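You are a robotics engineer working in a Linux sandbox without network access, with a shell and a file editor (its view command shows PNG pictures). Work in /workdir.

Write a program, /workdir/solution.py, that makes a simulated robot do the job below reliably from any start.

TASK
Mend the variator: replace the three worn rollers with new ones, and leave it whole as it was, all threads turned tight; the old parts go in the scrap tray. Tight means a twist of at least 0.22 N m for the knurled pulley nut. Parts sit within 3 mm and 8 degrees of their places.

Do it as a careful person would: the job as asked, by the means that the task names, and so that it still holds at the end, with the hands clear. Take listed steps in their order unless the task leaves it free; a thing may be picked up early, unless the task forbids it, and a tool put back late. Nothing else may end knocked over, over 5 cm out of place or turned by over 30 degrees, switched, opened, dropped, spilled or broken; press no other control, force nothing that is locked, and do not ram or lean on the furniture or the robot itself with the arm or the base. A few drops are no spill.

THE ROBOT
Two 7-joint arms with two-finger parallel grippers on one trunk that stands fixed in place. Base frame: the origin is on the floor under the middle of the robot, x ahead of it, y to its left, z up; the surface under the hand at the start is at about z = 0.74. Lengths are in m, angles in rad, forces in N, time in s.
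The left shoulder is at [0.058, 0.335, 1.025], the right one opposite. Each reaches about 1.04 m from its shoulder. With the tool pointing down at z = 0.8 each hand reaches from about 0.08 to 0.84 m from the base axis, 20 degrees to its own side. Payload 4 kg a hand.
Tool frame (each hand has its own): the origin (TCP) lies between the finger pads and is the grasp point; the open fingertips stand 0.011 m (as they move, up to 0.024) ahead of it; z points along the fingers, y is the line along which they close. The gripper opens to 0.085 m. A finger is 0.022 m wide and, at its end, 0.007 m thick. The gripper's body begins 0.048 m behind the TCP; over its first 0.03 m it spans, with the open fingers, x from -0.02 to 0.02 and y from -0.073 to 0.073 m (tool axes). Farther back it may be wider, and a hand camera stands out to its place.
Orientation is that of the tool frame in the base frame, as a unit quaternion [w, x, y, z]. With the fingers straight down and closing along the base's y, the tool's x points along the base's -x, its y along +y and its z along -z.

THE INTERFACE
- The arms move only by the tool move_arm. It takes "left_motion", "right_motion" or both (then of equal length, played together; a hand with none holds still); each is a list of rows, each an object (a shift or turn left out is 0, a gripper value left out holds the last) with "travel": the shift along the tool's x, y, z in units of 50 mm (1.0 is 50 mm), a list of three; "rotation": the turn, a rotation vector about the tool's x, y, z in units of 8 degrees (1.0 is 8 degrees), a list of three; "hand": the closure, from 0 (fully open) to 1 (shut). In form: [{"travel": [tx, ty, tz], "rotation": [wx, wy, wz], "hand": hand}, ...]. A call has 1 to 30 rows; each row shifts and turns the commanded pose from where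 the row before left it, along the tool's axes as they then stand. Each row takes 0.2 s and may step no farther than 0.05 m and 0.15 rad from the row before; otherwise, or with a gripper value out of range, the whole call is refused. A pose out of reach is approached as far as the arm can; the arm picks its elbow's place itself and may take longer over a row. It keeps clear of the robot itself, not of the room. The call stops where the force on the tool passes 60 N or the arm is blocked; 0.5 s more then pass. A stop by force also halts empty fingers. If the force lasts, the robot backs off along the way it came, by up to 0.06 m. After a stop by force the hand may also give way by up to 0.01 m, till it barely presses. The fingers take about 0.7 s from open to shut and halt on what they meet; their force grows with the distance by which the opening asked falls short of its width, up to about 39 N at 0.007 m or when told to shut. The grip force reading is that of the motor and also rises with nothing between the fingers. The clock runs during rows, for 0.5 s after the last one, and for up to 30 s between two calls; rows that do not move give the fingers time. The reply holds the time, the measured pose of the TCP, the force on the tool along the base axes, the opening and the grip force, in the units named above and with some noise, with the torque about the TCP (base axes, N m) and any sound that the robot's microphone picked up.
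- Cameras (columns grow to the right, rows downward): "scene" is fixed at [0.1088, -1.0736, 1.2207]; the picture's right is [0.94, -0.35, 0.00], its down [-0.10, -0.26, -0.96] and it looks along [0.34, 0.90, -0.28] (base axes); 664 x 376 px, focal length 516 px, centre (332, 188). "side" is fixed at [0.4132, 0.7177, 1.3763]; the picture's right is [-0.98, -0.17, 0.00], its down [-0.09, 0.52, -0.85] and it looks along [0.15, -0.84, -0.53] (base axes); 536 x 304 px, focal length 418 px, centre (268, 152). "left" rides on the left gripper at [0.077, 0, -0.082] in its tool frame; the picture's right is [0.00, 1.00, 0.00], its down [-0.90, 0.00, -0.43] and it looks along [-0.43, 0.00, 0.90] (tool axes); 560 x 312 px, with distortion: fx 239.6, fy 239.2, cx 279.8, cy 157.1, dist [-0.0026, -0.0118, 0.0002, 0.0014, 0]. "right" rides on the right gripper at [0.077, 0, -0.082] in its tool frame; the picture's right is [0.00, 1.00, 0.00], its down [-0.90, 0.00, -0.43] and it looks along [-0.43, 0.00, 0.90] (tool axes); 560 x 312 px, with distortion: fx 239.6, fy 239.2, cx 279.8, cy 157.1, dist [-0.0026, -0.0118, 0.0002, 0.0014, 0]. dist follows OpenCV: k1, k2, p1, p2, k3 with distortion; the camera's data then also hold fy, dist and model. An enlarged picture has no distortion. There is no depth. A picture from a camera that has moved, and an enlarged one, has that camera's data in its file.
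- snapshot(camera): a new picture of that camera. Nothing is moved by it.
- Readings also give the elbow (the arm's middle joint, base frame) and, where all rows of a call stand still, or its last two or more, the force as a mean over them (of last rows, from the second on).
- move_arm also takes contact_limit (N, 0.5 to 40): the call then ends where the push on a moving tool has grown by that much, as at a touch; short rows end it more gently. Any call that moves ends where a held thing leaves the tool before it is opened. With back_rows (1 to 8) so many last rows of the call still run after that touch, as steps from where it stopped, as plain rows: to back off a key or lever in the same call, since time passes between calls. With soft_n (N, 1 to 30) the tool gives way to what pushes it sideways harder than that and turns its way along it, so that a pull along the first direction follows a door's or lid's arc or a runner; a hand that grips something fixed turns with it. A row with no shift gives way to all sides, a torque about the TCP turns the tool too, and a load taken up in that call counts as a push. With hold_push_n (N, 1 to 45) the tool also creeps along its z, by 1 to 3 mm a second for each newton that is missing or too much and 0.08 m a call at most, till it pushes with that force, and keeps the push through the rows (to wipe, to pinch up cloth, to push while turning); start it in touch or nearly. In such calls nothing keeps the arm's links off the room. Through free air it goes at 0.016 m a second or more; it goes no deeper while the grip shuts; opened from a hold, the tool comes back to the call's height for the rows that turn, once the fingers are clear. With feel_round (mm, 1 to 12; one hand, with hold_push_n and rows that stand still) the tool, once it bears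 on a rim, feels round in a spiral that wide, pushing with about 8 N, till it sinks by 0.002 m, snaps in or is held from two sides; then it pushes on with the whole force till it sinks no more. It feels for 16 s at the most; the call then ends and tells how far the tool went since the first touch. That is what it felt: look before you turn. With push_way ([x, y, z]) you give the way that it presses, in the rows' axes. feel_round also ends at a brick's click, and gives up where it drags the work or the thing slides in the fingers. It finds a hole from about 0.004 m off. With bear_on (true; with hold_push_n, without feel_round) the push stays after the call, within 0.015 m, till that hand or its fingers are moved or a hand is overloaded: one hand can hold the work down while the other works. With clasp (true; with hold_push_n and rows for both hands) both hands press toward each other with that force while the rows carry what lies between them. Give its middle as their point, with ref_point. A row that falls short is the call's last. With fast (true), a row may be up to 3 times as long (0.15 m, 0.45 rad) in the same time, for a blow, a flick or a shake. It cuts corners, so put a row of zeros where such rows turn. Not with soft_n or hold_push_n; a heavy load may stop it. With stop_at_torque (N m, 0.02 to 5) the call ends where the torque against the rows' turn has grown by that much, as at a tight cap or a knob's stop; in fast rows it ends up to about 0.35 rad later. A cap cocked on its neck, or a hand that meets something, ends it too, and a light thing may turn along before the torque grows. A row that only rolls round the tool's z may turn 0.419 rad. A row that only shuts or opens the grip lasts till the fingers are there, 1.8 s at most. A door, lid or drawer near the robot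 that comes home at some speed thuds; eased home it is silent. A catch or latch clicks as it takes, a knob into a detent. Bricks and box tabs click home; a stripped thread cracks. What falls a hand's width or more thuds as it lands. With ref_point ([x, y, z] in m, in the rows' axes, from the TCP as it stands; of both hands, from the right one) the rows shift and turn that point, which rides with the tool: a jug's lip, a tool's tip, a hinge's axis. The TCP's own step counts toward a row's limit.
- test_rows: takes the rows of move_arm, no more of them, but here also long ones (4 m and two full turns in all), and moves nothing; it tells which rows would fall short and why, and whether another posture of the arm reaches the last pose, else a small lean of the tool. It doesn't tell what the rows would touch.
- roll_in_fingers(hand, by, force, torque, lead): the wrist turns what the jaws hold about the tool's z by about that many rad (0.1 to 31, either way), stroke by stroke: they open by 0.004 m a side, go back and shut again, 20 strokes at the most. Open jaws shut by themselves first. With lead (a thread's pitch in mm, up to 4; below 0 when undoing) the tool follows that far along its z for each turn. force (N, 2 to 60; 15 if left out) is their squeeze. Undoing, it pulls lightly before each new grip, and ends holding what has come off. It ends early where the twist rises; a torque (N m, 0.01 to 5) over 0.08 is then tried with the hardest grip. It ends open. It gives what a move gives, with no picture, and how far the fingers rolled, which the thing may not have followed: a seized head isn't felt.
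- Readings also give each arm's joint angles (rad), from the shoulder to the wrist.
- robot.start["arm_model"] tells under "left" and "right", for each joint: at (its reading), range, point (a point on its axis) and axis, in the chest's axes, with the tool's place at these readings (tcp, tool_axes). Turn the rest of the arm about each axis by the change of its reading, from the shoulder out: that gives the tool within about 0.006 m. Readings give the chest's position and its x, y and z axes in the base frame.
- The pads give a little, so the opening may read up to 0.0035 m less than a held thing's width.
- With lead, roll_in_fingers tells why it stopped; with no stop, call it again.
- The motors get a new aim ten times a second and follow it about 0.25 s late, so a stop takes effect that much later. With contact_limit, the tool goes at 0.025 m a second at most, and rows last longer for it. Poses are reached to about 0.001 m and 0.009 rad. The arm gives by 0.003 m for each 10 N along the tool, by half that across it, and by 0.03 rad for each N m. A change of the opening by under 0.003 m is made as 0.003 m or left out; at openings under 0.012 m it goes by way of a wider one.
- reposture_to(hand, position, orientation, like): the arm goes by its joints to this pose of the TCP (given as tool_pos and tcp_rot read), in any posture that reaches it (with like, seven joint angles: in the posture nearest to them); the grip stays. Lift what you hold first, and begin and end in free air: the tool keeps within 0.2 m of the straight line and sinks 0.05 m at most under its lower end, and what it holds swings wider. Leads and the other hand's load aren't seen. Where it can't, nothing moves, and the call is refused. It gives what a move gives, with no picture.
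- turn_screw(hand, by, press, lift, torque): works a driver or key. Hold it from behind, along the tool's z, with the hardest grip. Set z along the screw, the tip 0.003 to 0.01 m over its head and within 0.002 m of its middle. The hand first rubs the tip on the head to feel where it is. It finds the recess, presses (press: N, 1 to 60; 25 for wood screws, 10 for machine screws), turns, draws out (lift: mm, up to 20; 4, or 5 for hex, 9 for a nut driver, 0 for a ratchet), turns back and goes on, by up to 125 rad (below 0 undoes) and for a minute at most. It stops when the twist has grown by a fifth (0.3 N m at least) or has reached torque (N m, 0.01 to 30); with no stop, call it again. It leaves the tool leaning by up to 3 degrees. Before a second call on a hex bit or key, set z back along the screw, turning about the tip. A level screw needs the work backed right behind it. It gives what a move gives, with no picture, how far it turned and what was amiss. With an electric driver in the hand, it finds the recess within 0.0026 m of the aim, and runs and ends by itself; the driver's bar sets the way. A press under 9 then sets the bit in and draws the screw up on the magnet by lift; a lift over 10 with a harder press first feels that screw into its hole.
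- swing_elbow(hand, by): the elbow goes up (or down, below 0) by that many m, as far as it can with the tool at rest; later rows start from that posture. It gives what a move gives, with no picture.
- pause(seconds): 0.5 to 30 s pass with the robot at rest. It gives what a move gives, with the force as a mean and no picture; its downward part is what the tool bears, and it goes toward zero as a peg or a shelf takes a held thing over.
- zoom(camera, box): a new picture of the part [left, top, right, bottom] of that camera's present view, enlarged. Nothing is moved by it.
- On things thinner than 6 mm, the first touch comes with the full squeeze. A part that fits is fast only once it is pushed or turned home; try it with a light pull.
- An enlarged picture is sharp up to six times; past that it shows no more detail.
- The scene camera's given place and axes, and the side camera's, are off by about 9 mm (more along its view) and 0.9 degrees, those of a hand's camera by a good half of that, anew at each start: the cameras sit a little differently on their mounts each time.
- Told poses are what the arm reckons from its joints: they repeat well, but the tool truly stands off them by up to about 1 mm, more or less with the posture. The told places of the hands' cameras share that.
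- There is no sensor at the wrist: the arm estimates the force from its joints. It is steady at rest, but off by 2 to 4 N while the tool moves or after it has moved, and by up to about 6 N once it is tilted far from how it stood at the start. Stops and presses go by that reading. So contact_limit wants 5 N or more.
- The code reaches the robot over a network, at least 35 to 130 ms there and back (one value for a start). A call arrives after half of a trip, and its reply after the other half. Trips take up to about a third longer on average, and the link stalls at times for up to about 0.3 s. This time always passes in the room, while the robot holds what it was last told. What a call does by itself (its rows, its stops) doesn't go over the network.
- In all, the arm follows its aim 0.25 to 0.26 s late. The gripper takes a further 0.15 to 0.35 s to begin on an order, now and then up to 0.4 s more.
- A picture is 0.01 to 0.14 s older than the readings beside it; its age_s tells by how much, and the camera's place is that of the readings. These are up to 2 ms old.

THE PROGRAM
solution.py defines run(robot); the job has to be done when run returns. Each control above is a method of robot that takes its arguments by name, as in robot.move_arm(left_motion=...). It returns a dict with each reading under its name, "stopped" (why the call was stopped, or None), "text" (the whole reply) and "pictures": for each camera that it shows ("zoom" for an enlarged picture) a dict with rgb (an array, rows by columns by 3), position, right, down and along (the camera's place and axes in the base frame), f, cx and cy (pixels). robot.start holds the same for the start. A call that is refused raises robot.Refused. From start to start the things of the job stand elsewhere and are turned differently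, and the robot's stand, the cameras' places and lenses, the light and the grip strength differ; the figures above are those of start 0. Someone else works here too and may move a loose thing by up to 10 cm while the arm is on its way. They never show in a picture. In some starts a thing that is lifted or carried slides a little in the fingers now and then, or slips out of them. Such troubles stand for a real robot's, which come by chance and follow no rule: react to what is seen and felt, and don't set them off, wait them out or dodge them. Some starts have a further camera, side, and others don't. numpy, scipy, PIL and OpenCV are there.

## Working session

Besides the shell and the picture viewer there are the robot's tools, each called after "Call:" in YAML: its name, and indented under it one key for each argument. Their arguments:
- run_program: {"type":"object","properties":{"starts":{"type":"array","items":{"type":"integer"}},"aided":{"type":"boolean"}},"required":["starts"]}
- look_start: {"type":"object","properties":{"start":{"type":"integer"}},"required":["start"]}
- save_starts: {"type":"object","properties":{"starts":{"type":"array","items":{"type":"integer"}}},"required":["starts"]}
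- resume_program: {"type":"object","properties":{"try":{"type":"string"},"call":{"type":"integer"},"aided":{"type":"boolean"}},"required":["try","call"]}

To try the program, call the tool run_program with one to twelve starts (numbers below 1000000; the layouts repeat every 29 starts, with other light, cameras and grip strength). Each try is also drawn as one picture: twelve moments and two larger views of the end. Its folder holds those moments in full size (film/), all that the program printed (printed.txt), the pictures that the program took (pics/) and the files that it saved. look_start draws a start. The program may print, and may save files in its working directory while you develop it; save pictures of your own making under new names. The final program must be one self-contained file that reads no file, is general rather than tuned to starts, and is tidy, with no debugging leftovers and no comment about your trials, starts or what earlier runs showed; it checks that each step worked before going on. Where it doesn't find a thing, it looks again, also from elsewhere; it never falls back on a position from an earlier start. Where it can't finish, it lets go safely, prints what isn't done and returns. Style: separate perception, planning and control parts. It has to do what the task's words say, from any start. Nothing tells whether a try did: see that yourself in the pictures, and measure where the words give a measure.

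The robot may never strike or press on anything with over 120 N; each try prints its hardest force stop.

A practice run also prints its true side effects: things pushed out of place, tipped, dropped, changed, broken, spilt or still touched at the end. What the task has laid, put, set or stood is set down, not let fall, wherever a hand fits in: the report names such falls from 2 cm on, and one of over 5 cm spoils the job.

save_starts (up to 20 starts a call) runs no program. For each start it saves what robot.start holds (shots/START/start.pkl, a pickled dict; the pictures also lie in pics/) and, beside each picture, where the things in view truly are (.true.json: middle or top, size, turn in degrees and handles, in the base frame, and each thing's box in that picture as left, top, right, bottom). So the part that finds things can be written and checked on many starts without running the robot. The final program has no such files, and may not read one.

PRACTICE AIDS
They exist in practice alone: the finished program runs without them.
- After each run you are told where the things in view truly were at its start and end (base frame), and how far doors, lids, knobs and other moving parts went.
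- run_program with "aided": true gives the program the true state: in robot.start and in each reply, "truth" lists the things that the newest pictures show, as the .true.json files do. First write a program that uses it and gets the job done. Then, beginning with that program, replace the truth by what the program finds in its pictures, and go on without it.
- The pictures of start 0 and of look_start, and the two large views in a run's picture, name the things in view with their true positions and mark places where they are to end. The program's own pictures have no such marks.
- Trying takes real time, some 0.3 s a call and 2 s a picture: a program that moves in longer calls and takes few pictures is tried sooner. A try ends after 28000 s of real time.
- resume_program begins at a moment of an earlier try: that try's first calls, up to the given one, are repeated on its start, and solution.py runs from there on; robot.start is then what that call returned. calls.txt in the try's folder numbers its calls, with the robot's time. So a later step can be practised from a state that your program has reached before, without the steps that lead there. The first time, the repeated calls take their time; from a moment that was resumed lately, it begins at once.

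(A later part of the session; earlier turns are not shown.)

```bash
cd /workdir && ls && wc -l src/*.py && cat build.sh && cat x5.py
```

```text
__pycache__
ba.py
ba2.py
ba3.py
build.sh
c1.py
dv.py
e1.py
ed.py
g1.py
g2.py
g3.py
geo.py
he0.npy
lg.sh
lib.py
m.png
m1.png
mont.py
p1.py
pics
runs
shots
solution.py
src
start0
summ.py
t1.py
t2.py
t3.py
t4.py
t5.py
t6.py
t7.py
tp.py
x1.py
x2.py
x3.py
x4.py
x5.py
   259 src/a_geom.py
   758 src/b_percep.py
   314 src/c_plan.py
   172 src/d_control.py
   569 src/e_job.py
   213 src/z_dev.py
  2285 total
#!/bin/bash
cd /workdir
out=${2:-solution.py}
{ cat src/a_geom.py; echo; cat src/b_percep.py; echo; cat src/c_plan.py; echo; echo; cat src/d_control.py; echo; cat src/e_job.py; if [ "$1" = dev ]; then echo; echo; cat src/z_dev.py; fi; } > $out
python3 -m py_compile $out
INJECT.update({"seed": 1, "most": 4, "nut": 0.35, "plate": 0.45, "new roller": 0.3, "worn roller": 0.3})
```

```bash
cd /workdir && cat src/a_geom.py && cat src/z_dev.py
```

```text
"""Mend the variator: take off nut and ramp plate, swap the worn rollers for new ones, close it up tight.

The file has five parts: geometry, perception, planning, control and the job itself.
Lengths are in metres, angles in radians, forces in newtons.
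"""
from collections import Counter
from contextlib import suppress
from dataclasses import dataclass
from functools import lru_cache
from itertools import product

import cv2
import numpy as np
from scipy import ndimage
from scipy.spatial.transform import Rotation

# ======================================================================================
# Geometry: the shapes of the parts and of the hand
# ======================================================================================

BENCH_Z = 0.74

# The variator. Its frame lies in the middle of its foot, with x toward a guide post.
FOOT_HALF, FOOT_TOP = 0.070, 0.009
BOLT_AT, BOLT_R, BOLT_TOP = 0.0596, 0.0051, 0.014
RIM_R, RIM_INNER_R, RIM_BOTTOM, RIM_TOP = 0.0623, 0.0583, 0.044, 0.0597
WALL_INNER, WALL_OUTER, WALL_TOP = 0.0097, 0.0127, 0.059
BOSS_R, BOSS_TOP = 0.013, 0.074
SHAFT_R, STUD_R, STUD_TOP = 0.008, 0.005, 0.1035
POST_AT, POST_TOP = 0.055, 0.083
POST_ANGLES = np.radians([0, 120, 240])
SLOT_ANGLES = np.radians([30, 90, 150, 210, 270, 330])
SLOT_AT, SLOT_Z = 0.038, 0.0614

# The ramp plate and the nut. Their frames lie in the middle of their undersides.
PLATE_R, PLATE_TOP = 0.0575, 0.003
SLIDE_FROM, SLIDE_TO, SLIDE_HALF, SLIDE_TOP = 0.0444, 0.058, 0.0076, 0.0053
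HUB_R, BORE_R, HUB_TOP = 0.0157, 0.0085, 0.017
NUT_R, NUT_HOLE_R, NUT_TOP = 0.0168, 0.00635, 0.014
NUT_SEAT = BOSS_TOP + HUB_TOP
THREAD_PITCH, THREAD_LENGTH = 0.00125, 0.008

# A roller's frame lies in its middle, with z along its axis.
ROLLER_R, ROLLER_HALF = 0.0115, 0.009
TRAY_HALF, TRAY_TOP, TRAY_FLOOR = np.array([0.065, 0.045]), 0.028, 0.004
CRADLE_TOP = 0.010
LEAFLET_SLOPE = np.radians(57)

FULL_OPENING = 0.085
UP = np.array([0.0, 0.0, 1.0])
FINGERS_DOWN = np.diag([-1.0, 1.0, -1.0])


class Trouble(Exception):
    """A step did not work."""


def rotation(vector):
    return cv2.Rodrigues(np.array(vector, float))[0]


def rotation_vector(matrix):
    return Rotation.from_matrix(matrix).as_rotvec()


def unit(vector):
    return vector / np.linalg.norm(vector, axis=-1, keepdims=True)


def heading(angle):
    return np.array([np.cos(angle), np.sin(angle), 0.0])


def bearing(vector):
    return np.arctan2(vector[1], vector[0])


def wrapped(angle, period=2 * np.pi):
    return (angle + period / 2) % period - period / 2


def apart(a, b):
    """Horizontal distance."""
    return np.linalg.norm((np.asarray(a)[..., :2] - np.asarray(b)[..., :2]), axis=-1)


def attitude(yaw):
    """The tool pointing down, turned by yaw."""
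    return rotation(yaw * UP) @ FINGERS_DOWN


def tilt_and_yaw(matrix):
    """Splits a tool attitude into the shortest tilt from straight down and a yaw."""
    axis = np.cross(-UP, matrix[:, 2])
    size = np.linalg.norm(axis)
    tilt = axis * (np.arctan2(size, -matrix[2, 2]) / size) if size > 1e-9 else axis
    return tilt, bearing(-(rotation(-tilt) @ matrix)[:, 0])


class Pose:
    """A place p and an attitude R."""

    def __init__(self, p=(0, 0, 0), R=None):
        self.p = np.array(p, float)
        self.R = np.eye(3) if R is None else R

    @classmethod
    def upright(cls, p, yaw=0.0):
        return cls(p, rotation(yaw * UP))

    @property
    def yaw(self):
        return bearing(self.R[:, 0])

    @property
    def tilt(self):
        """The angle of z from the vertical, either way up."""
        return np.arccos(min(1.0, abs(self.R[2, 2])))

    def __call__(self, points):
        return np.asarray(points, float) @ self.R.T + self.p

    def __matmul__(self, other):
        return Pose(self(other.p), self.R @ other.R)

    def local(self, points):
        return (np.asarray(points, float) - self.p) @ self.R

    def inverse(self):
        return Pose(-self.p @ self.R, self.R.T)

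    def shifted(self, shift):
        return Pose(self.p + shift, self.R)

    def nudged(self, step, axes=np.eye(3)):
        """Shifted by step[:3] and turned by step[3:], both taken along the given axes."""
        return Pose(self.p + axes @ step[:3], rotation(axes @ step[3:]) @ self.R)


@dataclass
class Solid:
    """A box, or with is_round a cylinder about its z."""
    pose: Pose
    half: np.ndarray
    is_round: bool = False

    @classmethod
    def box(cls, low, high):
        low, high = np.array(low, float), np.array(high, float)
        return cls(Pose((low + high) / 2), abs(high - low) / 2)

    @classmethod
    def drum(cls, radius, bottom, top):
        return cls(Pose((bottom + top) / 2 * UP), np.array([radius, radius, (top - bottom) / 2]), True)

    def at(self, frame):
        return Solid(frame @ self.pose, self.half, self.is_round)

    def gap(self, points):
        """Distance from the surface, below zero inside."""
        q = abs(self.pose.local(points))
        if self.is_round:
            q = np.stack([np.hypot(q[:, 0], q[:, 1]), q[:, 2]], 1) - self.half[1:]
        else:
            q = q - self.half

    def corners(self, margin=0.0):
        if self.is_round:
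            shape = [heading(a) + z * UP for z in (-1, 1) for a in np.arange(32) * np.pi / 16]
        else:
            shape = list(product((-1, 1), repeat=3))
        return self.pose(np.array(shape) * (self.half + margin))

    def skin(self, spacing):
        """Points spread over the surface."""
        if self.is_round:
            return self.corners()
        sides = [np.linspace(-1, 1, int(2 * h / spacing) + 2) for h in self.half]
        grid = np.array(list(product(*sides)))
        return self.pose(grid[abs(grid).max(1) > 0.999] * self.half)


def placed(solids, frame):
    return [solid.at(frame) for solid in solids]


ROLLER_SOLID = Solid.drum(ROLLER_R, -ROLLER_HALF, ROLLER_HALF)
TRAY_SOLID = Solid.box([*-TRAY_HALF, 0], [*TRAY_HALF, TRAY_TOP])
TRAY_WALLS = [Solid.box([*(s * (TRAY_HALF - 0.004) * w - TRAY_HALF * (1 - w)), 0],
                        [*(s * TRAY_HALF * w + TRAY_HALF * (1 - w)), TRAY_TOP])
              for s in (-1, 1) for w in np.eye(2)]
PART_SOLIDS = {
    "new roller": [ROLLER_SOLID],
    "worn roller": [ROLLER_SOLID],
    "nut": [Solid.drum(NUT_R, 0, NUT_TOP)],
    "plate": [Solid.drum(PLATE_R + 0.001, 0, SLIDE_TOP), Solid.drum(HUB_R, 0, HUB_TOP)],
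}
SIZE = {"new roller": 0.015, "worn roller": 0.015, "nut": NUT_R, "plate": PLATE_R}
VARIATOR_SOLIDS = [
    Solid.box([-FOOT_HALF, -FOOT_HALF, 0], [FOOT_HALF, FOOT_HALF, FOOT_TOP]),
    Solid.drum(0.02, 0, RIM_BOTTOM),
    Solid.drum(RIM_R, RIM_BOTTOM, RIM_TOP),
    Solid.drum(BOSS_R, RIM_TOP, BOSS_TOP),
    Solid.drum(SHAFT_R, BOSS_TOP, STUD_TOP),
    *[Solid.drum(0.006, 0, BOLT_TOP).at(Pose([x * BOLT_AT, y * BOLT_AT, 0])) for x, y in product((-1, 1), repeat=2)],
    *[Solid.box([POST_AT - 0.005, -0.0035, RIM_TOP], [POST_AT + 0.006, 0.0035, POST_TOP]).at(Pose.upright([0, 0, 0], a))
      for a in POST_ANGLES],
]


def fingertip(opening):
    """How far the fingertips stand ahead of the TCP: the fingers swing on links."""
    return np.sqrt(0.057 ** 2 - (opening / 2 - 0.0055) ** 2) - 0.0326


def finger_solids(opening):
    """Pads, their backs, knuckles, links and palm, in the tool frame."""
    tip, y = fingertip(opening), opening / 2
    solids = [Solid.box([-0.02, -0.043, -0.08], [0.02, 0.043, -0.048])]
    for s in (-1, 1):
        solids += [Solid.box([-0.011, s * y, tip - 0.038], [0.011, s * (y + 0.0075), tip]),
                   Solid.box([-0.0075, s * (y + 0.0075), tip - 0.04], [0.0075, s * (y + 0.0135), tip - 0.005]),
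                   Solid.box([-0.015, s * y, tip - 0.058], [0.015, s * (y + 0.031), tip - 0.038]),
                   Solid.box([-0.02, s * min(y, 0.02), -0.056], [0.02, s * (y + 0.018), tip - 0.058]),
                   Solid.box([-0.014, s * 0.02, -0.056], [0.014, s * min(y + 0.041, 0.075), tip - 0.058]),
                   Solid.box([-0.014, s * 0.02, -0.098], [0.014, s * max(0.068, y + 0.031), -0.056])]
    return solids


@lru_cache(maxsize=None)
def hand_points(opening):
    """Points on the whole hand, with its camera and wrist, in the tool frame."""
    rest = [Solid.box([-0.06, -0.018, -0.127], [-0.037, 0.018, -0.087]),
            Solid.box([0.069, -0.014, -0.124], [0.104, 0.014, -0.089]),
            Solid.box([0.04, -0.045, -0.175], [0.078, 0.045, -0.145]),
            Solid.drum(0.038, -0.11, -0.08), Solid.drum(0.046, -0.2, -0.145)]
    return np.vstack([s.skin(0.007 if s.pose.p[2] > -0.03 else 0.012) for s in finger_solids(opening) + rest])


@dataclass(eq=False)
class Part:
    """A loose part: a key of PART_SOLIDS and where it is."""
    kind: str
    pose: Pose

    @property
    def solids(self):
        return placed(PART_SOLIDS[self.kind], self.pose)

    @property
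    def middle(self):
        return self.solids[0].pose.p

    @property
    def points(self):
        return np.vstack([solid.corners() for solid in self.solids])


# ---- development tracing ----
import pickle as _pickle, time as _time, traceback as _tb, functools as _ft
np.set_printoptions(precision=4, suppress=True, linewidth=200)
STOP_AFTER = None
_S = {"t": 0.0, "depth": 0, "truth": {}, "n": 0, "job": None, "views": [], "brief": []}
_LOG = open("log.txt", "w")
EXPERIMENT = None


def _fmt(x):
    if isinstance(x, Pose):
        return f"P({x.p[0]:.4f},{x.p[1]:.4f},{x.p[2]:.4f}|y{np.degrees(x.yaw):.1f} zaxis{np.round(x.R[:, 2], 3)})"
    if isinstance(x, Part):
        return f"{x.kind}:{_fmt(x.pose)}"
    if isinstance(x, Hand):
        return x.side
    if isinstance(x, Grasp):
        return f"G({_fmt(x.tool)} o{x.opening:.3f} w{x.width:.3f})"
    if isinstance(x, View):
        return f"V{getattr(x, 'number', '?')}"
    if isinstance(x, (float, np.floating)):
        return f"{x:.4f}"
    if isinstance(x, (list, tuple)):
        return "[" + ", ".join(_fmt(v) for v in x[:6]) + "]"
    if callable(x) or isinstance(x, (Job, Planner, Outline, Scene)):
        return "."
    return "mask" if isinstance(x, np.ndarray) and x.size > 50 else str(x)


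def _log(*a):
    _LOG.write((f"{_S['t']:6.1f} #{_S['n']:<4d}" + " " * _S["depth"] + " ".join(map(str, a))).replace(" zaxis[0. 0. 1.]", "").replace(" zaxis[ 0.  0. -1.]", "").replace(" -> None", "") + "\n")
    _LOG.flush()
    if a[0] in ("!! TROUBLE", "CRASH", "END"):
        _S["brief"].append(f"{_S['t']:.0f}s " + " ".join(map(str, a)).replace("!! TROUBLE ", "")[-200:])


def _trace(owner, name, enter=True, after=None):
    fn = owner[name] if isinstance(owner, dict) else getattr(owner, name)

    @_ft.wraps(fn)
    def wrapper(*a, **k):
        args = " ".join(s for s in map(_fmt, a) if s != ".")
        if enter:
            _log(name, args)
        _S["depth"] += 1
        t0 = _time.process_time()
        try:
            out = fn(*a, **k)
        except Trouble as e:
            if not getattr(e, "logged", False):
                _log("!! TROUBLE", name, e)
                e.logged = True
            raise
        finally:
            _S["depth"] -= 1
        if not enter:
            _log(name, args, "->", _fmt(out), after(out, *a) if after else "", f"({_time.process_time() - t0:.1f}s)")
        elif out is not None or after:
            _log(name, "->", _fmt(out), after(out, *a) if after else "")
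        if name == STOP_AFTER:
            raise SystemExit
        return out
    if isinstance(owner, dict):
        owner[name] = wrapper
    else:
        setattr(owner, name, wrapper)


_TRUE = {"new roller": "blue roller", "worn roller": "worn roller", "nut": "knurled pulley nut", "plate": "ramp plate"}


def _true(kind, p):
    c = [t for t in _S["truth"].get(_TRUE[kind], [])]
    if not c:
        return ""
    t = min(c, key=lambda t: np.linalg.norm(np.array(t["centre"]) - p))
    dz = {"nut": 0.007, "plate": 0.0085}.get(kind, 0)
    return f"TRUE err_mm {np.round((p + dz * UP - t['centre']) * 1000, 1)} yaw {t['yaw']} tilt {t['tilt']}"


class _Spy:
    def __init__(self, robot):
        self._r = robot

    def __getattr__(self, name):
        a = getattr(self._r, name)
        if name in ("start", "Refused") or not callable(a):
            return a

        def call(**k):
            r = a(**k)
            _S["n"] += 1
            _S["t"] = r.get("time", _S["t"])
            if "truth" in r:
                _S["truth"] = {}
                for t in r["truth"]:
                    if "centre" in t:
                        _S["truth"].setdefault(t["name"], []).append(t)
            extra = [l for l in r["text"].split("\n") if name != "zoom"
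                     and not l.startswith(("left_", "right_", "chest", "time", "truth")) and "joints allow" not in l and "as much as was asked" not in l]
            if extra:
                _log("  >>", name, extra)
            if name == "zoom":
                _S["last_pic"] = r["pictures"]["zoom"]
            return r
        return call


_look = Hand.look


def _look2(self, *a, **k):
    v = _look(self, *a, **k)
    v.number = _S["n"]
    _S["views"].append(dict(n=_S["n"], tcp=self.told.p, side=self.side, opening=self.opening, held=self.held and (self.held.kind, self.held.pose.p, self.held.pose.R),
                            error=(self.eye.error.p, self.eye.error.R), fingers=self.eye.fingers.p, cal=self.eye.calibrated, truth=_S["truth"]))
    return v


Hand.look = _look2
_h = lambda out, h, *a: f"at {_fmt(h.tool)} tw{h.twist:.2f}/{h.reach.twist(h.tool):.2f} o{h.opening:.4f} F{h.readings[h.side + '_contact_force']}"
for _n in [n for n in vars(Job) if not n.startswith("_") and n not in ("run", "renewed", "over_axis", "missing", "next_step", "step_with", "undone")]:
    _trace(Job, _n)
_trace(Hand, "travel", False, _h)
_play, _arrive = Hand.play, Hand.arrive


def _play2(self, poses, **k):
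    out = _play(self, poses, **k)
    _S.setdefault("errs", []).append(np.round(poses[-1].local(self.tool.p) * 1000, 1) if poses else None)
    return out


def _arrive2(self, goal, *a):
    _S["errs"] = []
    _arrive(self, goal, *a)
    _log("arrive", _fmt(goal), "errs", *_S["errs"])


INJECT = {}
HELPER = False
_send, _play3 = Hand.send, _play2


def _play4(self, poses, **k):
    if INJECT and self.held and not k:
        rng = _S.setdefault("rng", np.random.default_rng(int(abs(self.robot.start["right_tool_pos"][0]) * 1e4) + INJECT["seed"]))
        if not hasattr(self.held, "doom"):
            self.held.doom = rng.random() < INJECT[self.held.kind] and _S.get("drops", 0) < INJECT["most"] and (0.1 if rng.random() < 0.8 else 9)
        near = [i for i, p in enumerate(poses[:27]) if apart(p.p, _S["job"].scene.variator.p) < self.held.doom]
        if near and len(poses) > 8:
            _S["drop_row"], _S["drops"] = int(rng.choice(near)), _S.get("drops", 0) + 1
    return _play3(self, poses, **k)


def _send2(self, rows, **k):
    i = _S.pop("drop_row", None)
    if i is not None:
        rows = rows[:i + 3]
        rows[i]["hand"] = 1 - (self.opening + 0.012) / FULL_OPENING
        self.robot.move_arm(**{self.side + "_motion": rows})
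        self.robot.pause(seconds=2)
        t = _S["truth"].get(_TRUE[self.held.kind], [])
        _log("DROP", self.held.kind, "row", i, "variator", _S["job"].scene.variator.p, [(x["centre"], x["tilt"]) for x in t])
        rows, k = [{"hand": 1.0}, {}], {}
    return _send(self, rows, **k)


Hand.play, Hand.arrive, Hand.send = _play4, _arrive2, _send2
for _n in ("grip", "spin", "straighten", "feel_in", "press_and_turn", "pull"):
    _trace(Hand, _n, False, _h)
_trace(Hand, "touch", False, lambda o, h, g, *a: f"err_mm {np.round(g.local(h.tool.p) * 1000, 1)} F{h.readings[h.side + '_contact_force']}")
_G = globals()
_trace(_G, "spot_variator", False)
_trace(_G, "sight_variator", False, lambda o, v, ol, g: f"agree {agreement([v], ol, o):.2f}")
_trace(_G, "calibrate", False, lambda o, vs, ol, ss: f"eye {vs[0].eye.error.p * 1000} {rotation_vector(vs[0].eye.error.R)} " + _true("nut", o[0].p + NUT_SEAT * UP))
_trace(_G, "on_axis", False, lambda o, v, k, s: f"agree {agreement([v], FLAT_OUTLINES[k], o):.2f} " + _true(k, o.p) if o else "")
_trace(_G, "locate", False, lambda o, p, *a: _true(p.kind, o.p) if o else "")
_trace(_G, "locate_again", False, lambda o, p, *a: _true(p.kind, o.p) if o else "")
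_trace(_G, "locate_held", False, lambda o, p, v: _true(p.kind, v.tool(o.p)) if o else "")
_trace(_G, "slot_contents", False)
_trace(_G, "sight_fingers", False)
_trace(_G, "spot_plate", False)
_trace(_G, "match_plate", False, lambda o, vs, *a: f"agree {agreement(vs, PLATE_OUTLINE, o):.2f} " + _true("plate", o.p) if o else "")
_trace(_G, "spot_lump", False, lambda o, vs, k, p, kn: _true(k, o[0] - 0.007 * UP * (k == "nut")))
_trace(Scene, "note_in_place", False)
_trace(_G, "looks_free", False)
_trace(Scene, "note", False, lambda o, s, v, *a: f"tray {_fmt(s.tray)} leaflet {s.leaflet and _fmt(s.leaflet.pose(-s.leaflet.half * [1, 0, 1]))} " + " ".join(f"{p.kind[0:3]}{np.round(p.pose.p[:2], 3)}" for p in s.parts))
_run, _init = run, Job.__init__


def _init2(self, robot):
    _init(self, robot)
    _S["job"] = self


Job.__init__ = _init2


def run(robot):
    try:
        (EXPERIMENT or _run)(_Spy(robot))
        _log("END")
    except SystemExit:
        _log("STOPPED EARLY")
    except Exception:
        _log("CRASH", _tb.format_exc())
    job = _S["job"]
    s = job.scene
    cv2.imwrite("map.png", np.stack([s.bare, s.seen, s.cradles], -1).astype(np.uint8) * 255)
    _pickle.dump(dict(views=_S["views"], eyes={h.side: dict(mount=(h.eye.told_mount.p, h.eye.told_mount.R), colour=h.eye.bench_colour, f=h.eye.f, centre=h.eye.centre, size=h.eye.size) for h in job.hands},
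                      variator=s.variator and (s.variator.p, s.variator.R)), open("views.pkl", "wb"))
    print("; ".join(_S["brief"][:4] + _S["brief"][4:][-2:]))
```

```bash
cd /workdir && sed -n 1,400p src/b_percep.py
```

```text
# ======================================================================================
# Perception: pictures, colours, and fits of the known shapes to them
# ======================================================================================

class Eye:
    """A hand camera: its told mount, the error of that mount, and the bench's colour in it.

    fingers is where the camera shows the real tool, from the told one.
    """

    def __init__(self, picture, tool):
        self.told_mount = tool.inverse() @ camera_pose(picture)
        self.error, self.fingers = Pose(), Pose()
        self.calibrated = False
        self.size = np.array(picture["rgb"].shape[1::-1], float)
        self.f, self.centre = picture["f"], np.array([picture["cx"], picture["cy"]])
        self.bench_colour = commonest_colour(picture["rgb"])

    @property
    def mount(self):
        return self.fingers.inverse() @ self.told_mount

    def box_round(self, tool, point, radius):
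        """The part of the present view that shows a ball round the point."""
        q = (tool @ self.mount @ self.error).local(point)
        slant = np.linalg.norm(q) / q[2]
        half = self.size / 2 * np.clip(2 * self.f * radius * slant / q[2] / self.size[1], 0.2, 1)
        middle = np.clip(self.centre + self.f * q[:2] / q[2], half, self.size - half)
        return [float(v) for v in (*(middle - half), *(middle + half))]


def camera_pose(picture):
    u, _, vt = np.linalg.svd(np.stack([picture["right"], picture["down"], picture["along"]], 1))
    return Pose(picture["position"], u @ vt)


def commonest_colour(rgb):
    """The colour of the bench, which fills most of a hand camera's picture."""
    pixels = cv2.blur(rgb.astype(np.float32), (5, 5))[::4, ::4].reshape(-1, 3) + 4
    pixels = pixels[pixels[:, 1] > 45]
    hue = np.log(pixels[:, ::2] / pixels[:, 1:2])
    counts, u, v = np.histogram2d(*hue.T, bins=np.arange(-1, 1, 0.02))
    i, j = np.unravel_index(np.argmax(ndimage.gaussian_filter(counts, 1)), counts.shape)
    return np.median(pixels[np.linalg.norm(hue - [u[i] + 0.01, v[j] + 0.01], axis=1) < 0.05], 0)


class View:
    """One undistorted picture of a hand camera. Colours are taken relative to the bench's."""

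    def __init__(self, picture, eye, tcp, opening):
        """The camera's place is reckoned from the told TCP, which is what the arm is steered by."""
        told_tool = Pose(tcp, camera_pose(picture).R @ eye.told_mount.R.T)
        self.eye, self.opening = eye, opening
        self.told, self.tool = told_tool @ eye.told_mount, told_tool @ eye.fingers
        self.f, self.centre = picture["f"], np.array([picture["cx"], picture["cy"]]) - 0.5
        self.image = (cv2.GaussianBlur(picture["rgb"].astype(np.float32), (0, 0), 0.9) + 4) / eye.bench_colour
        self.shape, self.glare = self.image.shape[:2], picture["rgb"][..., 1] > 225
        log = np.log(self.image)
        self.red, self.blue, self.light = log[..., 0] - log[..., 1], log[..., 2] - log[..., 1], log[..., 1]
        self.hand = self.cover(placed(finger_solids(opening), self.tool), 0.001 if eye.calibrated else 0.007)

    @property
    def camera(self):
        return self.told @ self.eye.error

    def project(self, points, camera=None):
        q = (camera or self.camera).local(points)
        return q[..., :2] / np.maximum(q[..., 2:], 0.005) * self.f + self.centre

    def on_level(self, pixel, z):
        """Where the ray through a pixel meets the level z, or None if it does not go down."""
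        camera = self.camera
        ray = camera.R @ [*((pixel - self.centre) / self.f), 1]
        return camera.p + ray * (z - camera.p[2]) / ray[2] if ray[2] < -0.1 else None

    def pixel_size(self, point):
        return self.camera.local(point)[2] / self.f

    def cover(self, solids, margin=0.0):
        """The pixels that the solids take up."""
        mask = np.zeros(self.shape, np.uint8)
        for solid in solids:
            pixels = np.clip(self.project(solid.corners(margin)), -9999, 9999)
            cv2.fillConvexPoly(mask, cv2.convexHull(pixels.round().astype(np.int32)), 1)
        return mask > 0

    def read(self, image, points):
        """The image's values at the points; zero outside the picture."""
        x, y = np.moveaxis(self.project(points).round().astype(int), -1, 0)
        inside = (x >= 0) & (x < self.shape[1]) & (y >= 0) & (y < self.shape[0])
        return image[y * inside, x * inside] * inside

    def with_glare(self, mask):
        """The mask together with the glare that borders on it or cuts through it."""
        mask = ndimage.binary_closing(ndimage.binary_opening(mask), iterations=round(self.f / 120))
        return ndimage.binary_propagation(mask, mask=ndimage.binary_dilation(self.glare, iterations=2) | mask)

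    def colour(self, name):
        """The pixels that have the colour of the named stuff."""
        red, blue, light = self.red, self.blue, self.light
        grey = (abs(red + 0.12) < 0.13) & (abs(blue - 0.14) < 0.16) & (blue - red > 0.11)
        brassy = blue + 1.5 * red < -0.17
        return ~self.hand & {
            "bench": lambda: (np.hypot(red, blue) < 0.075) & (light > -0.9),
            "foot": lambda: (abs(red + 0.45) < 0.17) & (abs(blue - 0.35) < 0.15),
            "tray": lambda: (red > 0.45) & (blue < 0.3),
            "cradle": lambda: (abs(red - 0.1) < 0.1) & (abs(blue + 0.24) < 0.13) & ~brassy,
            "paper": lambda: grey & (light > 0.1),
            "plate": lambda: grey,
            "nut": lambda: self.with_glare(brassy & (abs(red) < 0.25) & (abs(blue + 0.5) < 0.4)),
            "sound roller": lambda: blue < -0.65,
            "new roller": lambda: (blue > 0.5) & (red < -0.25),
            "worn roller": lambda: grey & (light < -0.2),
            "scrap": lambda: (abs(red) < 0.3) & (abs(blue - 0.13) < 0.25),
        }[name]()


def blobs(mask, least=6):
    """The connected pieces of a mask, each as an array of pixels (x, y)."""
    labels, _ = ndimage.label(mask, np.ones((3, 3)))
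    pieces = []
    for number, (rows, columns) in enumerate(ndimage.find_objects(labels), 1):
        y, x = np.nonzero(labels[rows, columns] == number)
        if len(x) >= least:
            pieces.append(np.stack([x + columns.start, y + rows.start], 1))
    return pieces


def solve(misfit, spread, softness, rounds=6, start=None):
    """Robust least squares for a small step; spread is each unknown's prior range (0 fixes it)."""
    spread = np.array(spread, float)
    step, free = np.zeros(len(spread)) if start is None else start * (spread > 0), np.flatnonzero(spread)
    for _ in range(rounds):
        errors = misfit(step)
        slopes = np.stack([(misfit(step + 1e-5 * np.eye(len(step))[i]) - errors) / 1e-5 for i in free], 1)
        weighted = slopes.T / (softness ** 2 + errors ** 2)
        prior = spread[free] ** -2.0
        step[free] -= np.linalg.solve(weighted @ slopes + np.diag(prior), weighted @ errors + prior * step[free])
    return step


# ---- Outlines: parts known by their edges ---------------------------------------------

class Outline:
    """Sample points on a part's level edges, and the discs on its axis that can hide them.

    A row of edges holds a point, its outward direction and its side: 1 if it shows only on the side
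    away from the camera, -1 only on the near side, 0 on both.
    """

    def __init__(self, edges, discs):
        self.edges, self.discs = np.vstack(edges), np.array(discs, float).reshape(-1, 2)

    def on(self, other, height):
        """This outline standing on another one at the given height."""
        return Outline([other.edges, self.edges + np.eye(7)[2] * height],
                       np.vstack([other.discs, self.discs + [0, height]]))

    def seen(self, view, pose):
        """The points in sight, in the part's frame, with their pixels and the edges' normals there."""
        points, outward, side = self.edges[:, :3], self.edges[:, 3:6], self.edges[:, 6]
        rays = pose.local(view.camera.p) - points
        keep = side * (unit(rays) * outward).sum(1) < 0.03
        for radius, z in self.discs:
            crossing = points + rays * ((z - points[:, 2]) / rays[:, 2])[:, None]
            keep &= (points[:, 2] > z - 1e-4) | (np.hypot(crossing[:, 0], crossing[:, 1]) > radius + 0.0008)
        keep &= view.read(~view.hand, pose(points))
        points, along = points[keep], np.cross(UP, outward[keep])
        pixels = view.project(pose(points))
        tangents = unit(view.project(pose(points + 1e-4 * along)) - pixels)
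        return points, pixels, tangents[:, ::-1] * [1, -1]


def circle(radius, z, count, side=0, centre=(0, 0), start=0.0):
    angles = start + np.arange(count) * 2 * np.pi / count
    return np.array([[*(radius * heading(a) + [*centre, z]), *heading(a), side] for a in angles])


def straight(start, end, z, count, yaw, side=0):
    """An edge from start to end, with the outside on its right, turned by yaw about the axis."""
    frame, start, end = Pose.upright(z * UP, yaw), np.array([*start, 0]), np.array([*end, 0])
    outward = frame.R @ np.cross(unit(end - start), UP)
    return np.array([[*frame(start + (end - start) * (i + 0.5) / count), *outward, side] for i in range(count)])


def plate_outline():
    rim = np.vstack([circle(PLATE_R, PLATE_TOP, 72, 1), circle(PLATE_R, 0, 72, -1)])
    between_slides = abs(wrapped(np.arctan2(rim[:, 1], rim[:, 0]), 2 * np.pi / 3)) > 0.17
    corners = [(SLIDE_TO, SLIDE_HALF), (SLIDE_FROM, SLIDE_HALF), (SLIDE_FROM, -SLIDE_HALF), (SLIDE_TO, -SLIDE_HALF)]
    slides = [straight(a, b, z, 5, yaw, side) for yaw in POST_ANGLES for a, b in zip(corners, corners[1:])
              for z, side in ((SLIDE_TOP, 1), (PLATE_TOP, -1))]
    return Outline([rim[between_slides], circle(HUB_R, HUB_TOP, 24), circle(BORE_R, HUB_TOP, 24), *slides],
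                   [(PLATE_R, 0), (PLATE_R, PLATE_TOP), (HUB_R, HUB_TOP)])


def dish_outline():
    foot = [straight((FOOT_HALF, -0.065), (FOOT_HALF, 0.065), z, 16, k * np.pi / 2, side)
            for k in range(4) for z, side in ((FOOT_TOP, 1), (0, -1))]
    bolts = [circle(BOLT_R, BOLT_TOP, 6, 0, (x * BOLT_AT, y * BOLT_AT), np.pi / 6)
             for x, y in product((-1, 1), repeat=2)]
    return Outline([*foot, *bolts, circle(RIM_R, RIM_TOP, 60)], [(RIM_R, RIM_TOP - 0.002), (RIM_R, RIM_BOTTOM)])


def inside_outline():
    walls = [straight((start, s * y), (0.055, s * y), WALL_TOP, 5, yaw)
             for yaw in SLOT_ANGLES for s in (-1, 1) for start, y in ((0.026, WALL_OUTER), (0.04, WALL_INNER))]
    return Outline([circle(RIM_INNER_R, RIM_TOP, 60), circle(BOSS_R, BOSS_TOP, 20), circle(STUD_R, STUD_TOP, 20),
                    *walls], [(SHAFT_R, NUT_SEAT), (STUD_R, STUD_TOP)])


PLATE_OUTLINE = plate_outline()
PLATE_RINGS = Outline([circle(PLATE_R, PLATE_TOP, 48), circle(HUB_R, HUB_TOP, 16), circle(BORE_R, HUB_TOP, 16)], [])
NUT_OUTLINE = Outline([circle(NUT_R, NUT_TOP, 48), circle(NUT_HOLE_R, NUT_TOP, 32)],
                      [(NUT_R, 0.0005), (NUT_R, NUT_TOP)])
FLAT_OUTLINES = {"nut": NUT_OUTLINE, "plate": PLATE_OUTLINE}
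OPEN_OUTLINE = inside_outline().on(dish_outline(), 0)
COVERED_OUTLINE = PLATE_OUTLINE.on(dish_outline(), BOSS_TOP)
WHOLE_OUTLINE = NUT_OUTLINE.on(COVERED_OUTLINE, NUT_SEAT)


def match_outline(view, outline, guess, reach, yaws=(0.0,), depths=(0.0,)):
    """Slides the outline over the picture; gives the pose that lies best on its edges, and a score."""
    coarse = max(1.0, reach / view.pixel_size(guess.p) / 24)
    image = cv2.resize(np.sqrt(view.image), None, fx=1 / coarse, fy=1 / coarse, interpolation=cv2.INTER_AREA)
    dx, dy = cv2.Sobel(image, -1, 1, 0) / 8, cv2.Sobel(image, -1, 0, 1) / 8
    bins, span = 12, int(np.ceil(reach / view.pixel_size(guess.p) / coarse))
    across = np.array([np.linalg.norm(dx * np.cos(a) + dy * np.sin(a), axis=2) for a in np.arange(bins) * np.pi / bins])
    strength = np.maximum(across - 1.5 * np.roll(across, bins // 2, 0), 0)
    strength = ndimage.gaussian_filter(strength / (strength + 0.03), (0, 0.7, 0.7))
    windows = np.lib.stride_tricks.sliding_window_view(
        np.pad(strength, ((0, 0), (span, span + 1), (span, span + 1))), (2 * span + 1,) * 2, (1, 2))
    camera, best = view.camera, (0.0, guess)
    for yaw, depth in product(yaws, depths):
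        pose = Pose(guess.p + depth * unit(guess.p - camera.p), guess.R @ rotation(yaw * UP))
        _, pixels, normals = outline.seen(view, pose)
        if len(pixels) < 20:
            continue
        x, y = ((pixels + 0.5) / coarse).astype(int).T
        kind = np.round(np.arctan2(normals[:, 1], normals[:, 0]) / np.pi * bins).astype(int) % bins
        scores = windows[kind, y, x].mean(0)
        row, column = np.unravel_index(np.argmax(scores), scores.shape)
        if scores[row, column] > best[0]:
            shift = camera.R @ [column - span, row - span, 0] * coarse * view.pixel_size(pose.p)
            best = scores[row, column], pose.shifted(shift)
    return best[1], best[0]


def find_edges(view, outline, pose, span):
    """For the outline's points in sight: the points, the nearest strong edge, its normal, and if there is one."""
    points, pixels, normals = outline.seen(view, pose)
    steps = np.arange(-span - 0.5, span + 0.6, 0.5)
    lines = pixels[:, None] + normals[:, None] * steps[:, None]
    lines = np.stack([lines + k * normals[:, None, ::-1] * [1, -1] for k in (-1.2, 0, 1.2)])
    profiles = np.stack([ndimage.map_coordinates(view.image[..., c], [lines[..., 1], lines[..., 0]], order=1,
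                                                 mode="nearest").mean(0) for c in range(3)], -1)
    slope = np.linalg.norm(profiles[:, 2:] - profiles[:, :-2], axis=-1)
    peaks = (slope[:, 1:-1] >= slope[:, :-2]) & (slope[:, 1:-1] > slope[:, 2:])
    merit = peaks * np.sqrt(slope[:, 1:-1]) * np.exp(-(steps[2:-2] / span) ** 2)
    rows, i = np.arange(len(points)), np.argmax(merit, 1)
    before, top, after = slope[rows, i], slope[rows, i + 1], slope[rows, i + 2]
    offset = steps[i + 2] + 0.25 * np.clip((after - before) / np.maximum(2 * top - before - after, 1e-6), -2, 2)
    return points, pixels + normals * offset[:, None], normals, peaks[rows, i] & (top > 0.025)


def edge_misfit(view, edges, pose, camera=None):
    points, found, normals, good = edges
    return ((view.project(pose(points), camera) - found) * normals).sum(1)[good]


def agreement(views, outline, pose):
    """The share of the outline's points in sight that lie on an edge."""
    hits = total = 0
    for view in views:
        edges = find_edges(view, outline, pose, 3)
        hits += (abs(edge_misfit(view, edges, pose)) < max(1.0, 0.0004 / view.pixel_size(pose.p))).sum()
        total += len(edges[0])
    return hits / max(total, 30)


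def fit_outline(views, outline, guess, spread, start=None, axes=np.eye(3)):
    """Refines a pose on the pictures' edges. spread says how far it may be from the guess."""
    pose = start or guess
    for span in (6, 4, 3, 2.5):
        edges = [find_edges(view, outline, pose, span) for view in views]
        base = np.r_[(pose.p - guess.p) @ axes, rotation_vector(pose.R @ guess.R.T) @ axes]
        step = solve(lambda s: np.concatenate([edge_misfit(v, e, guess.nudged(s, axes)) for v, e in zip(views, edges)]),
                     spread, span / 3, start=base)
        pose = guess.nudged(step, axes)
    return pose


def calibrate(views, outline, sightings):
    """Finds the camera's true mount and the variator's pose from pictures of it from several sides.

    sightings are the variator's poses as each picture alone shows it. Gives the pose and its agreement.
    """
    eye = views[0].eye
    edges = [find_edges(view, outline, pose, 3) for view, pose in zip(views, sightings)]
    guess = Pose.upright([*np.mean([pose.p[:2] for pose in sightings], 0), BENCH_Z], sightings[0].yaw)
    spread = [0.05, 0.05, 0.0006, 0, 0, 0.1] + [0.008] * 3 + [0.012] * 3

    def misfit(step):
        pose, error = guess.nudged(step[:6]), Pose().nudged(step[6:])
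        return np.concatenate([edge_misfit(v, e, pose, v.told @ error) for v, e in zip(views, edges)])

    step = None
    for softness in (20, 4, 2, 1.5, 1.5):
        step = solve(misfit, spread, softness, start=step)
        pose, eye.error = guess.nudged(step[:6]), Pose().nudged(step[6:])
        if softness < 4:
            edges = [find_edges(view, outline, pose, 3) for view in views]
    return pose, min(agreement([view], outline, pose) for view in views)


def spot_variator(view):
    """The likeliest place of the variator in a wide view, and its score. Its foot borders on bench, not on paper."""
    best, bench, paper = (None, 0.0), view.colour("bench"), view.colour("paper")
    for blob in blobs(ndimage.binary_dilation(view.colour("foot"), iterations=6), 400):
        middle, (x, y) = view.on_level(blob.mean(0), BENCH_Z + FOOT_TOP), blob.T
        if middle is None or not 0.2 < np.hypot(*middle[:2]) < 1.0 or bench[y, x].sum() < 2 * paper[y, x].sum() + 30:
            continue
        guess = Pose([*middle[:2], BENCH_Z])
        pose, score = match_outline(view, WHOLE_OUTLINE, guess, 0.07, np.radians(np.arange(0, 90, 6)), (-0.01, 0.01))
        if score > best[1]:
            best = Pose.upright(view.on_level(view.project(pose.p), BENCH_Z), pose.yaw), score
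    return best


def sight_variator(view, outline, guess):
    """The variator's pose as one near picture shows it, even if the camera's mount is off."""
    quarters = np.arange(4) * np.pi / 2
    rough, _ = match_outline(view, outline, guess, 0.045, np.add.outer(quarters, np.linspace(-0.08, 0.08, 5)).flat,
                             np.linspace(-0.024, 0.024, 5))
    poses = []
    for depth in np.linspace(-0.024, 0.024, 7):
        pose, _ = match_outline(view, outline, rough, 0.012, np.add.outer(quarters, (-0.03, 0, 0.03)).flat, [depth])
        poses.append(fit_outline([view], outline, pose, [0.01, 0.01, 0.01, 0.015, 0.015, 0.03]))
    return max(poses, key=lambda pose: agreement([view], outline, pose))


def sight_fingers(view):
    """Where the real tool stands from the one that the view was taken for; None if its fingertips do not show."""
    inner, tip = view.opening / 2 + 0.0002, Pose((fingertip(view.opening) - 0.0012) * UP)
    outline = Outline([edge for s in (-1, 1) for edge in (
        straight((0.0087, s * (inner + 0.0015)), (0.0087, s * (inner + 0.006)), 0, 6, 0),
        straight((0.0067, s * inner), (-0.009, s * inner), 0, 12, 0))], [])
    view.hand[:] = False
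    guess = view.tool @ tip
    pose, _ = match_outline(view, outline, guess, 0.004, depths=np.linspace(-0.005, 0.005, 11))
    pose = fit_outline([view], outline, guess, [0.002, 0.002, 0.002, 0, 0, 0], pose, view.tool.R)
    return Pose(guess.local(pose.p)) if agreement([view], outline, pose) > 0.75 else None


def on_axis(view, kind, seat):
    """The pose of the nut or the plate on the shaft, where it can only rise and turn; None if it is not there."""
    outline, turn = FLAT_OUTLINES[kind], 0.02 * (kind == "plate")
    poses = [fit_outline([view], outline, seat.shifted(rise * UP), [0.0002, 0.0002, 0.003, 0, 0, turn])
             for rise in np.arange(0, 0.018, 0.002)]
    pose = max(poses, key=lambda p: agreement([view], outline, p))
    return Pose([*seat.p[:2], pose.p[2]], pose.R) if agreement([view], outline, pose) > 0.45 else None


# ---- Silhouettes: rollers and the tray, known by their colour --------------------------

DIRECTIONS = np.array([heading(a)[:2] for a in np.arange(32) * np.pi / 16])


def silhouette(view, part):
    """The pixels of the part's colour round its place, or None."""
    radius = SIZE[part.kind] / view.pixel_size(part.middle)
    near = [blob for blob in blobs(ndimage.binary_opening(view.colour(part.kind)), 0.07 * radius ** 2)
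            if np.linalg.norm(blob - view.project(part.middle), axis=1).min() < 0.8 * radius]
    return max(near, key=len) if near else None


def fills(view, part):
    """Whether the part's colour takes up just the place that the part should."""
    pixels, place = silhouette(view, part), view.cover(part.solids)
    shared = 0 if pixels is None else place[pixels[:, 1], pixels[:, 0]].sum()
    return shared > 0 and shared > 0.68 * (len(pixels) + place.sum() - shared)


def fit_silhouette(sightings, corners, guess, spread, axes=np.eye(3), directions=DIRECTIONS):
    """Fits a convex shape to its silhouettes, given as (view, pixels). Gives the pose and the misfit in metres."""
    extents = [(pixels @ directions.T).max(0) + 0.5 for _, pixels in sightings]

    def misfit(step):
        pose = guess.nudged(step[:6], axes)
        return np.concatenate([((view.project(pose(corners)) @ directions.T).max(0) - extent) * view.pixel_size(guess.p)
                               + step[6] for (view, _), extent in zip(sightings, extents)])

    step = solve(misfit, [*spread, 0.0004], 0.003, 4)
    step = solve(misfit, [*spread, 0.0004], 0.0006, 4, start=step)
    return guess.nudged(step[:6], axes), np.sqrt(np.mean(misfit(step) ** 2))


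def lying(point, yaw):
    """The pose of a roller whose axis lies level, along yaw."""
    return Pose(point, rotation(yaw * UP) @ rotation([0, np.pi / 2, 0]))
```

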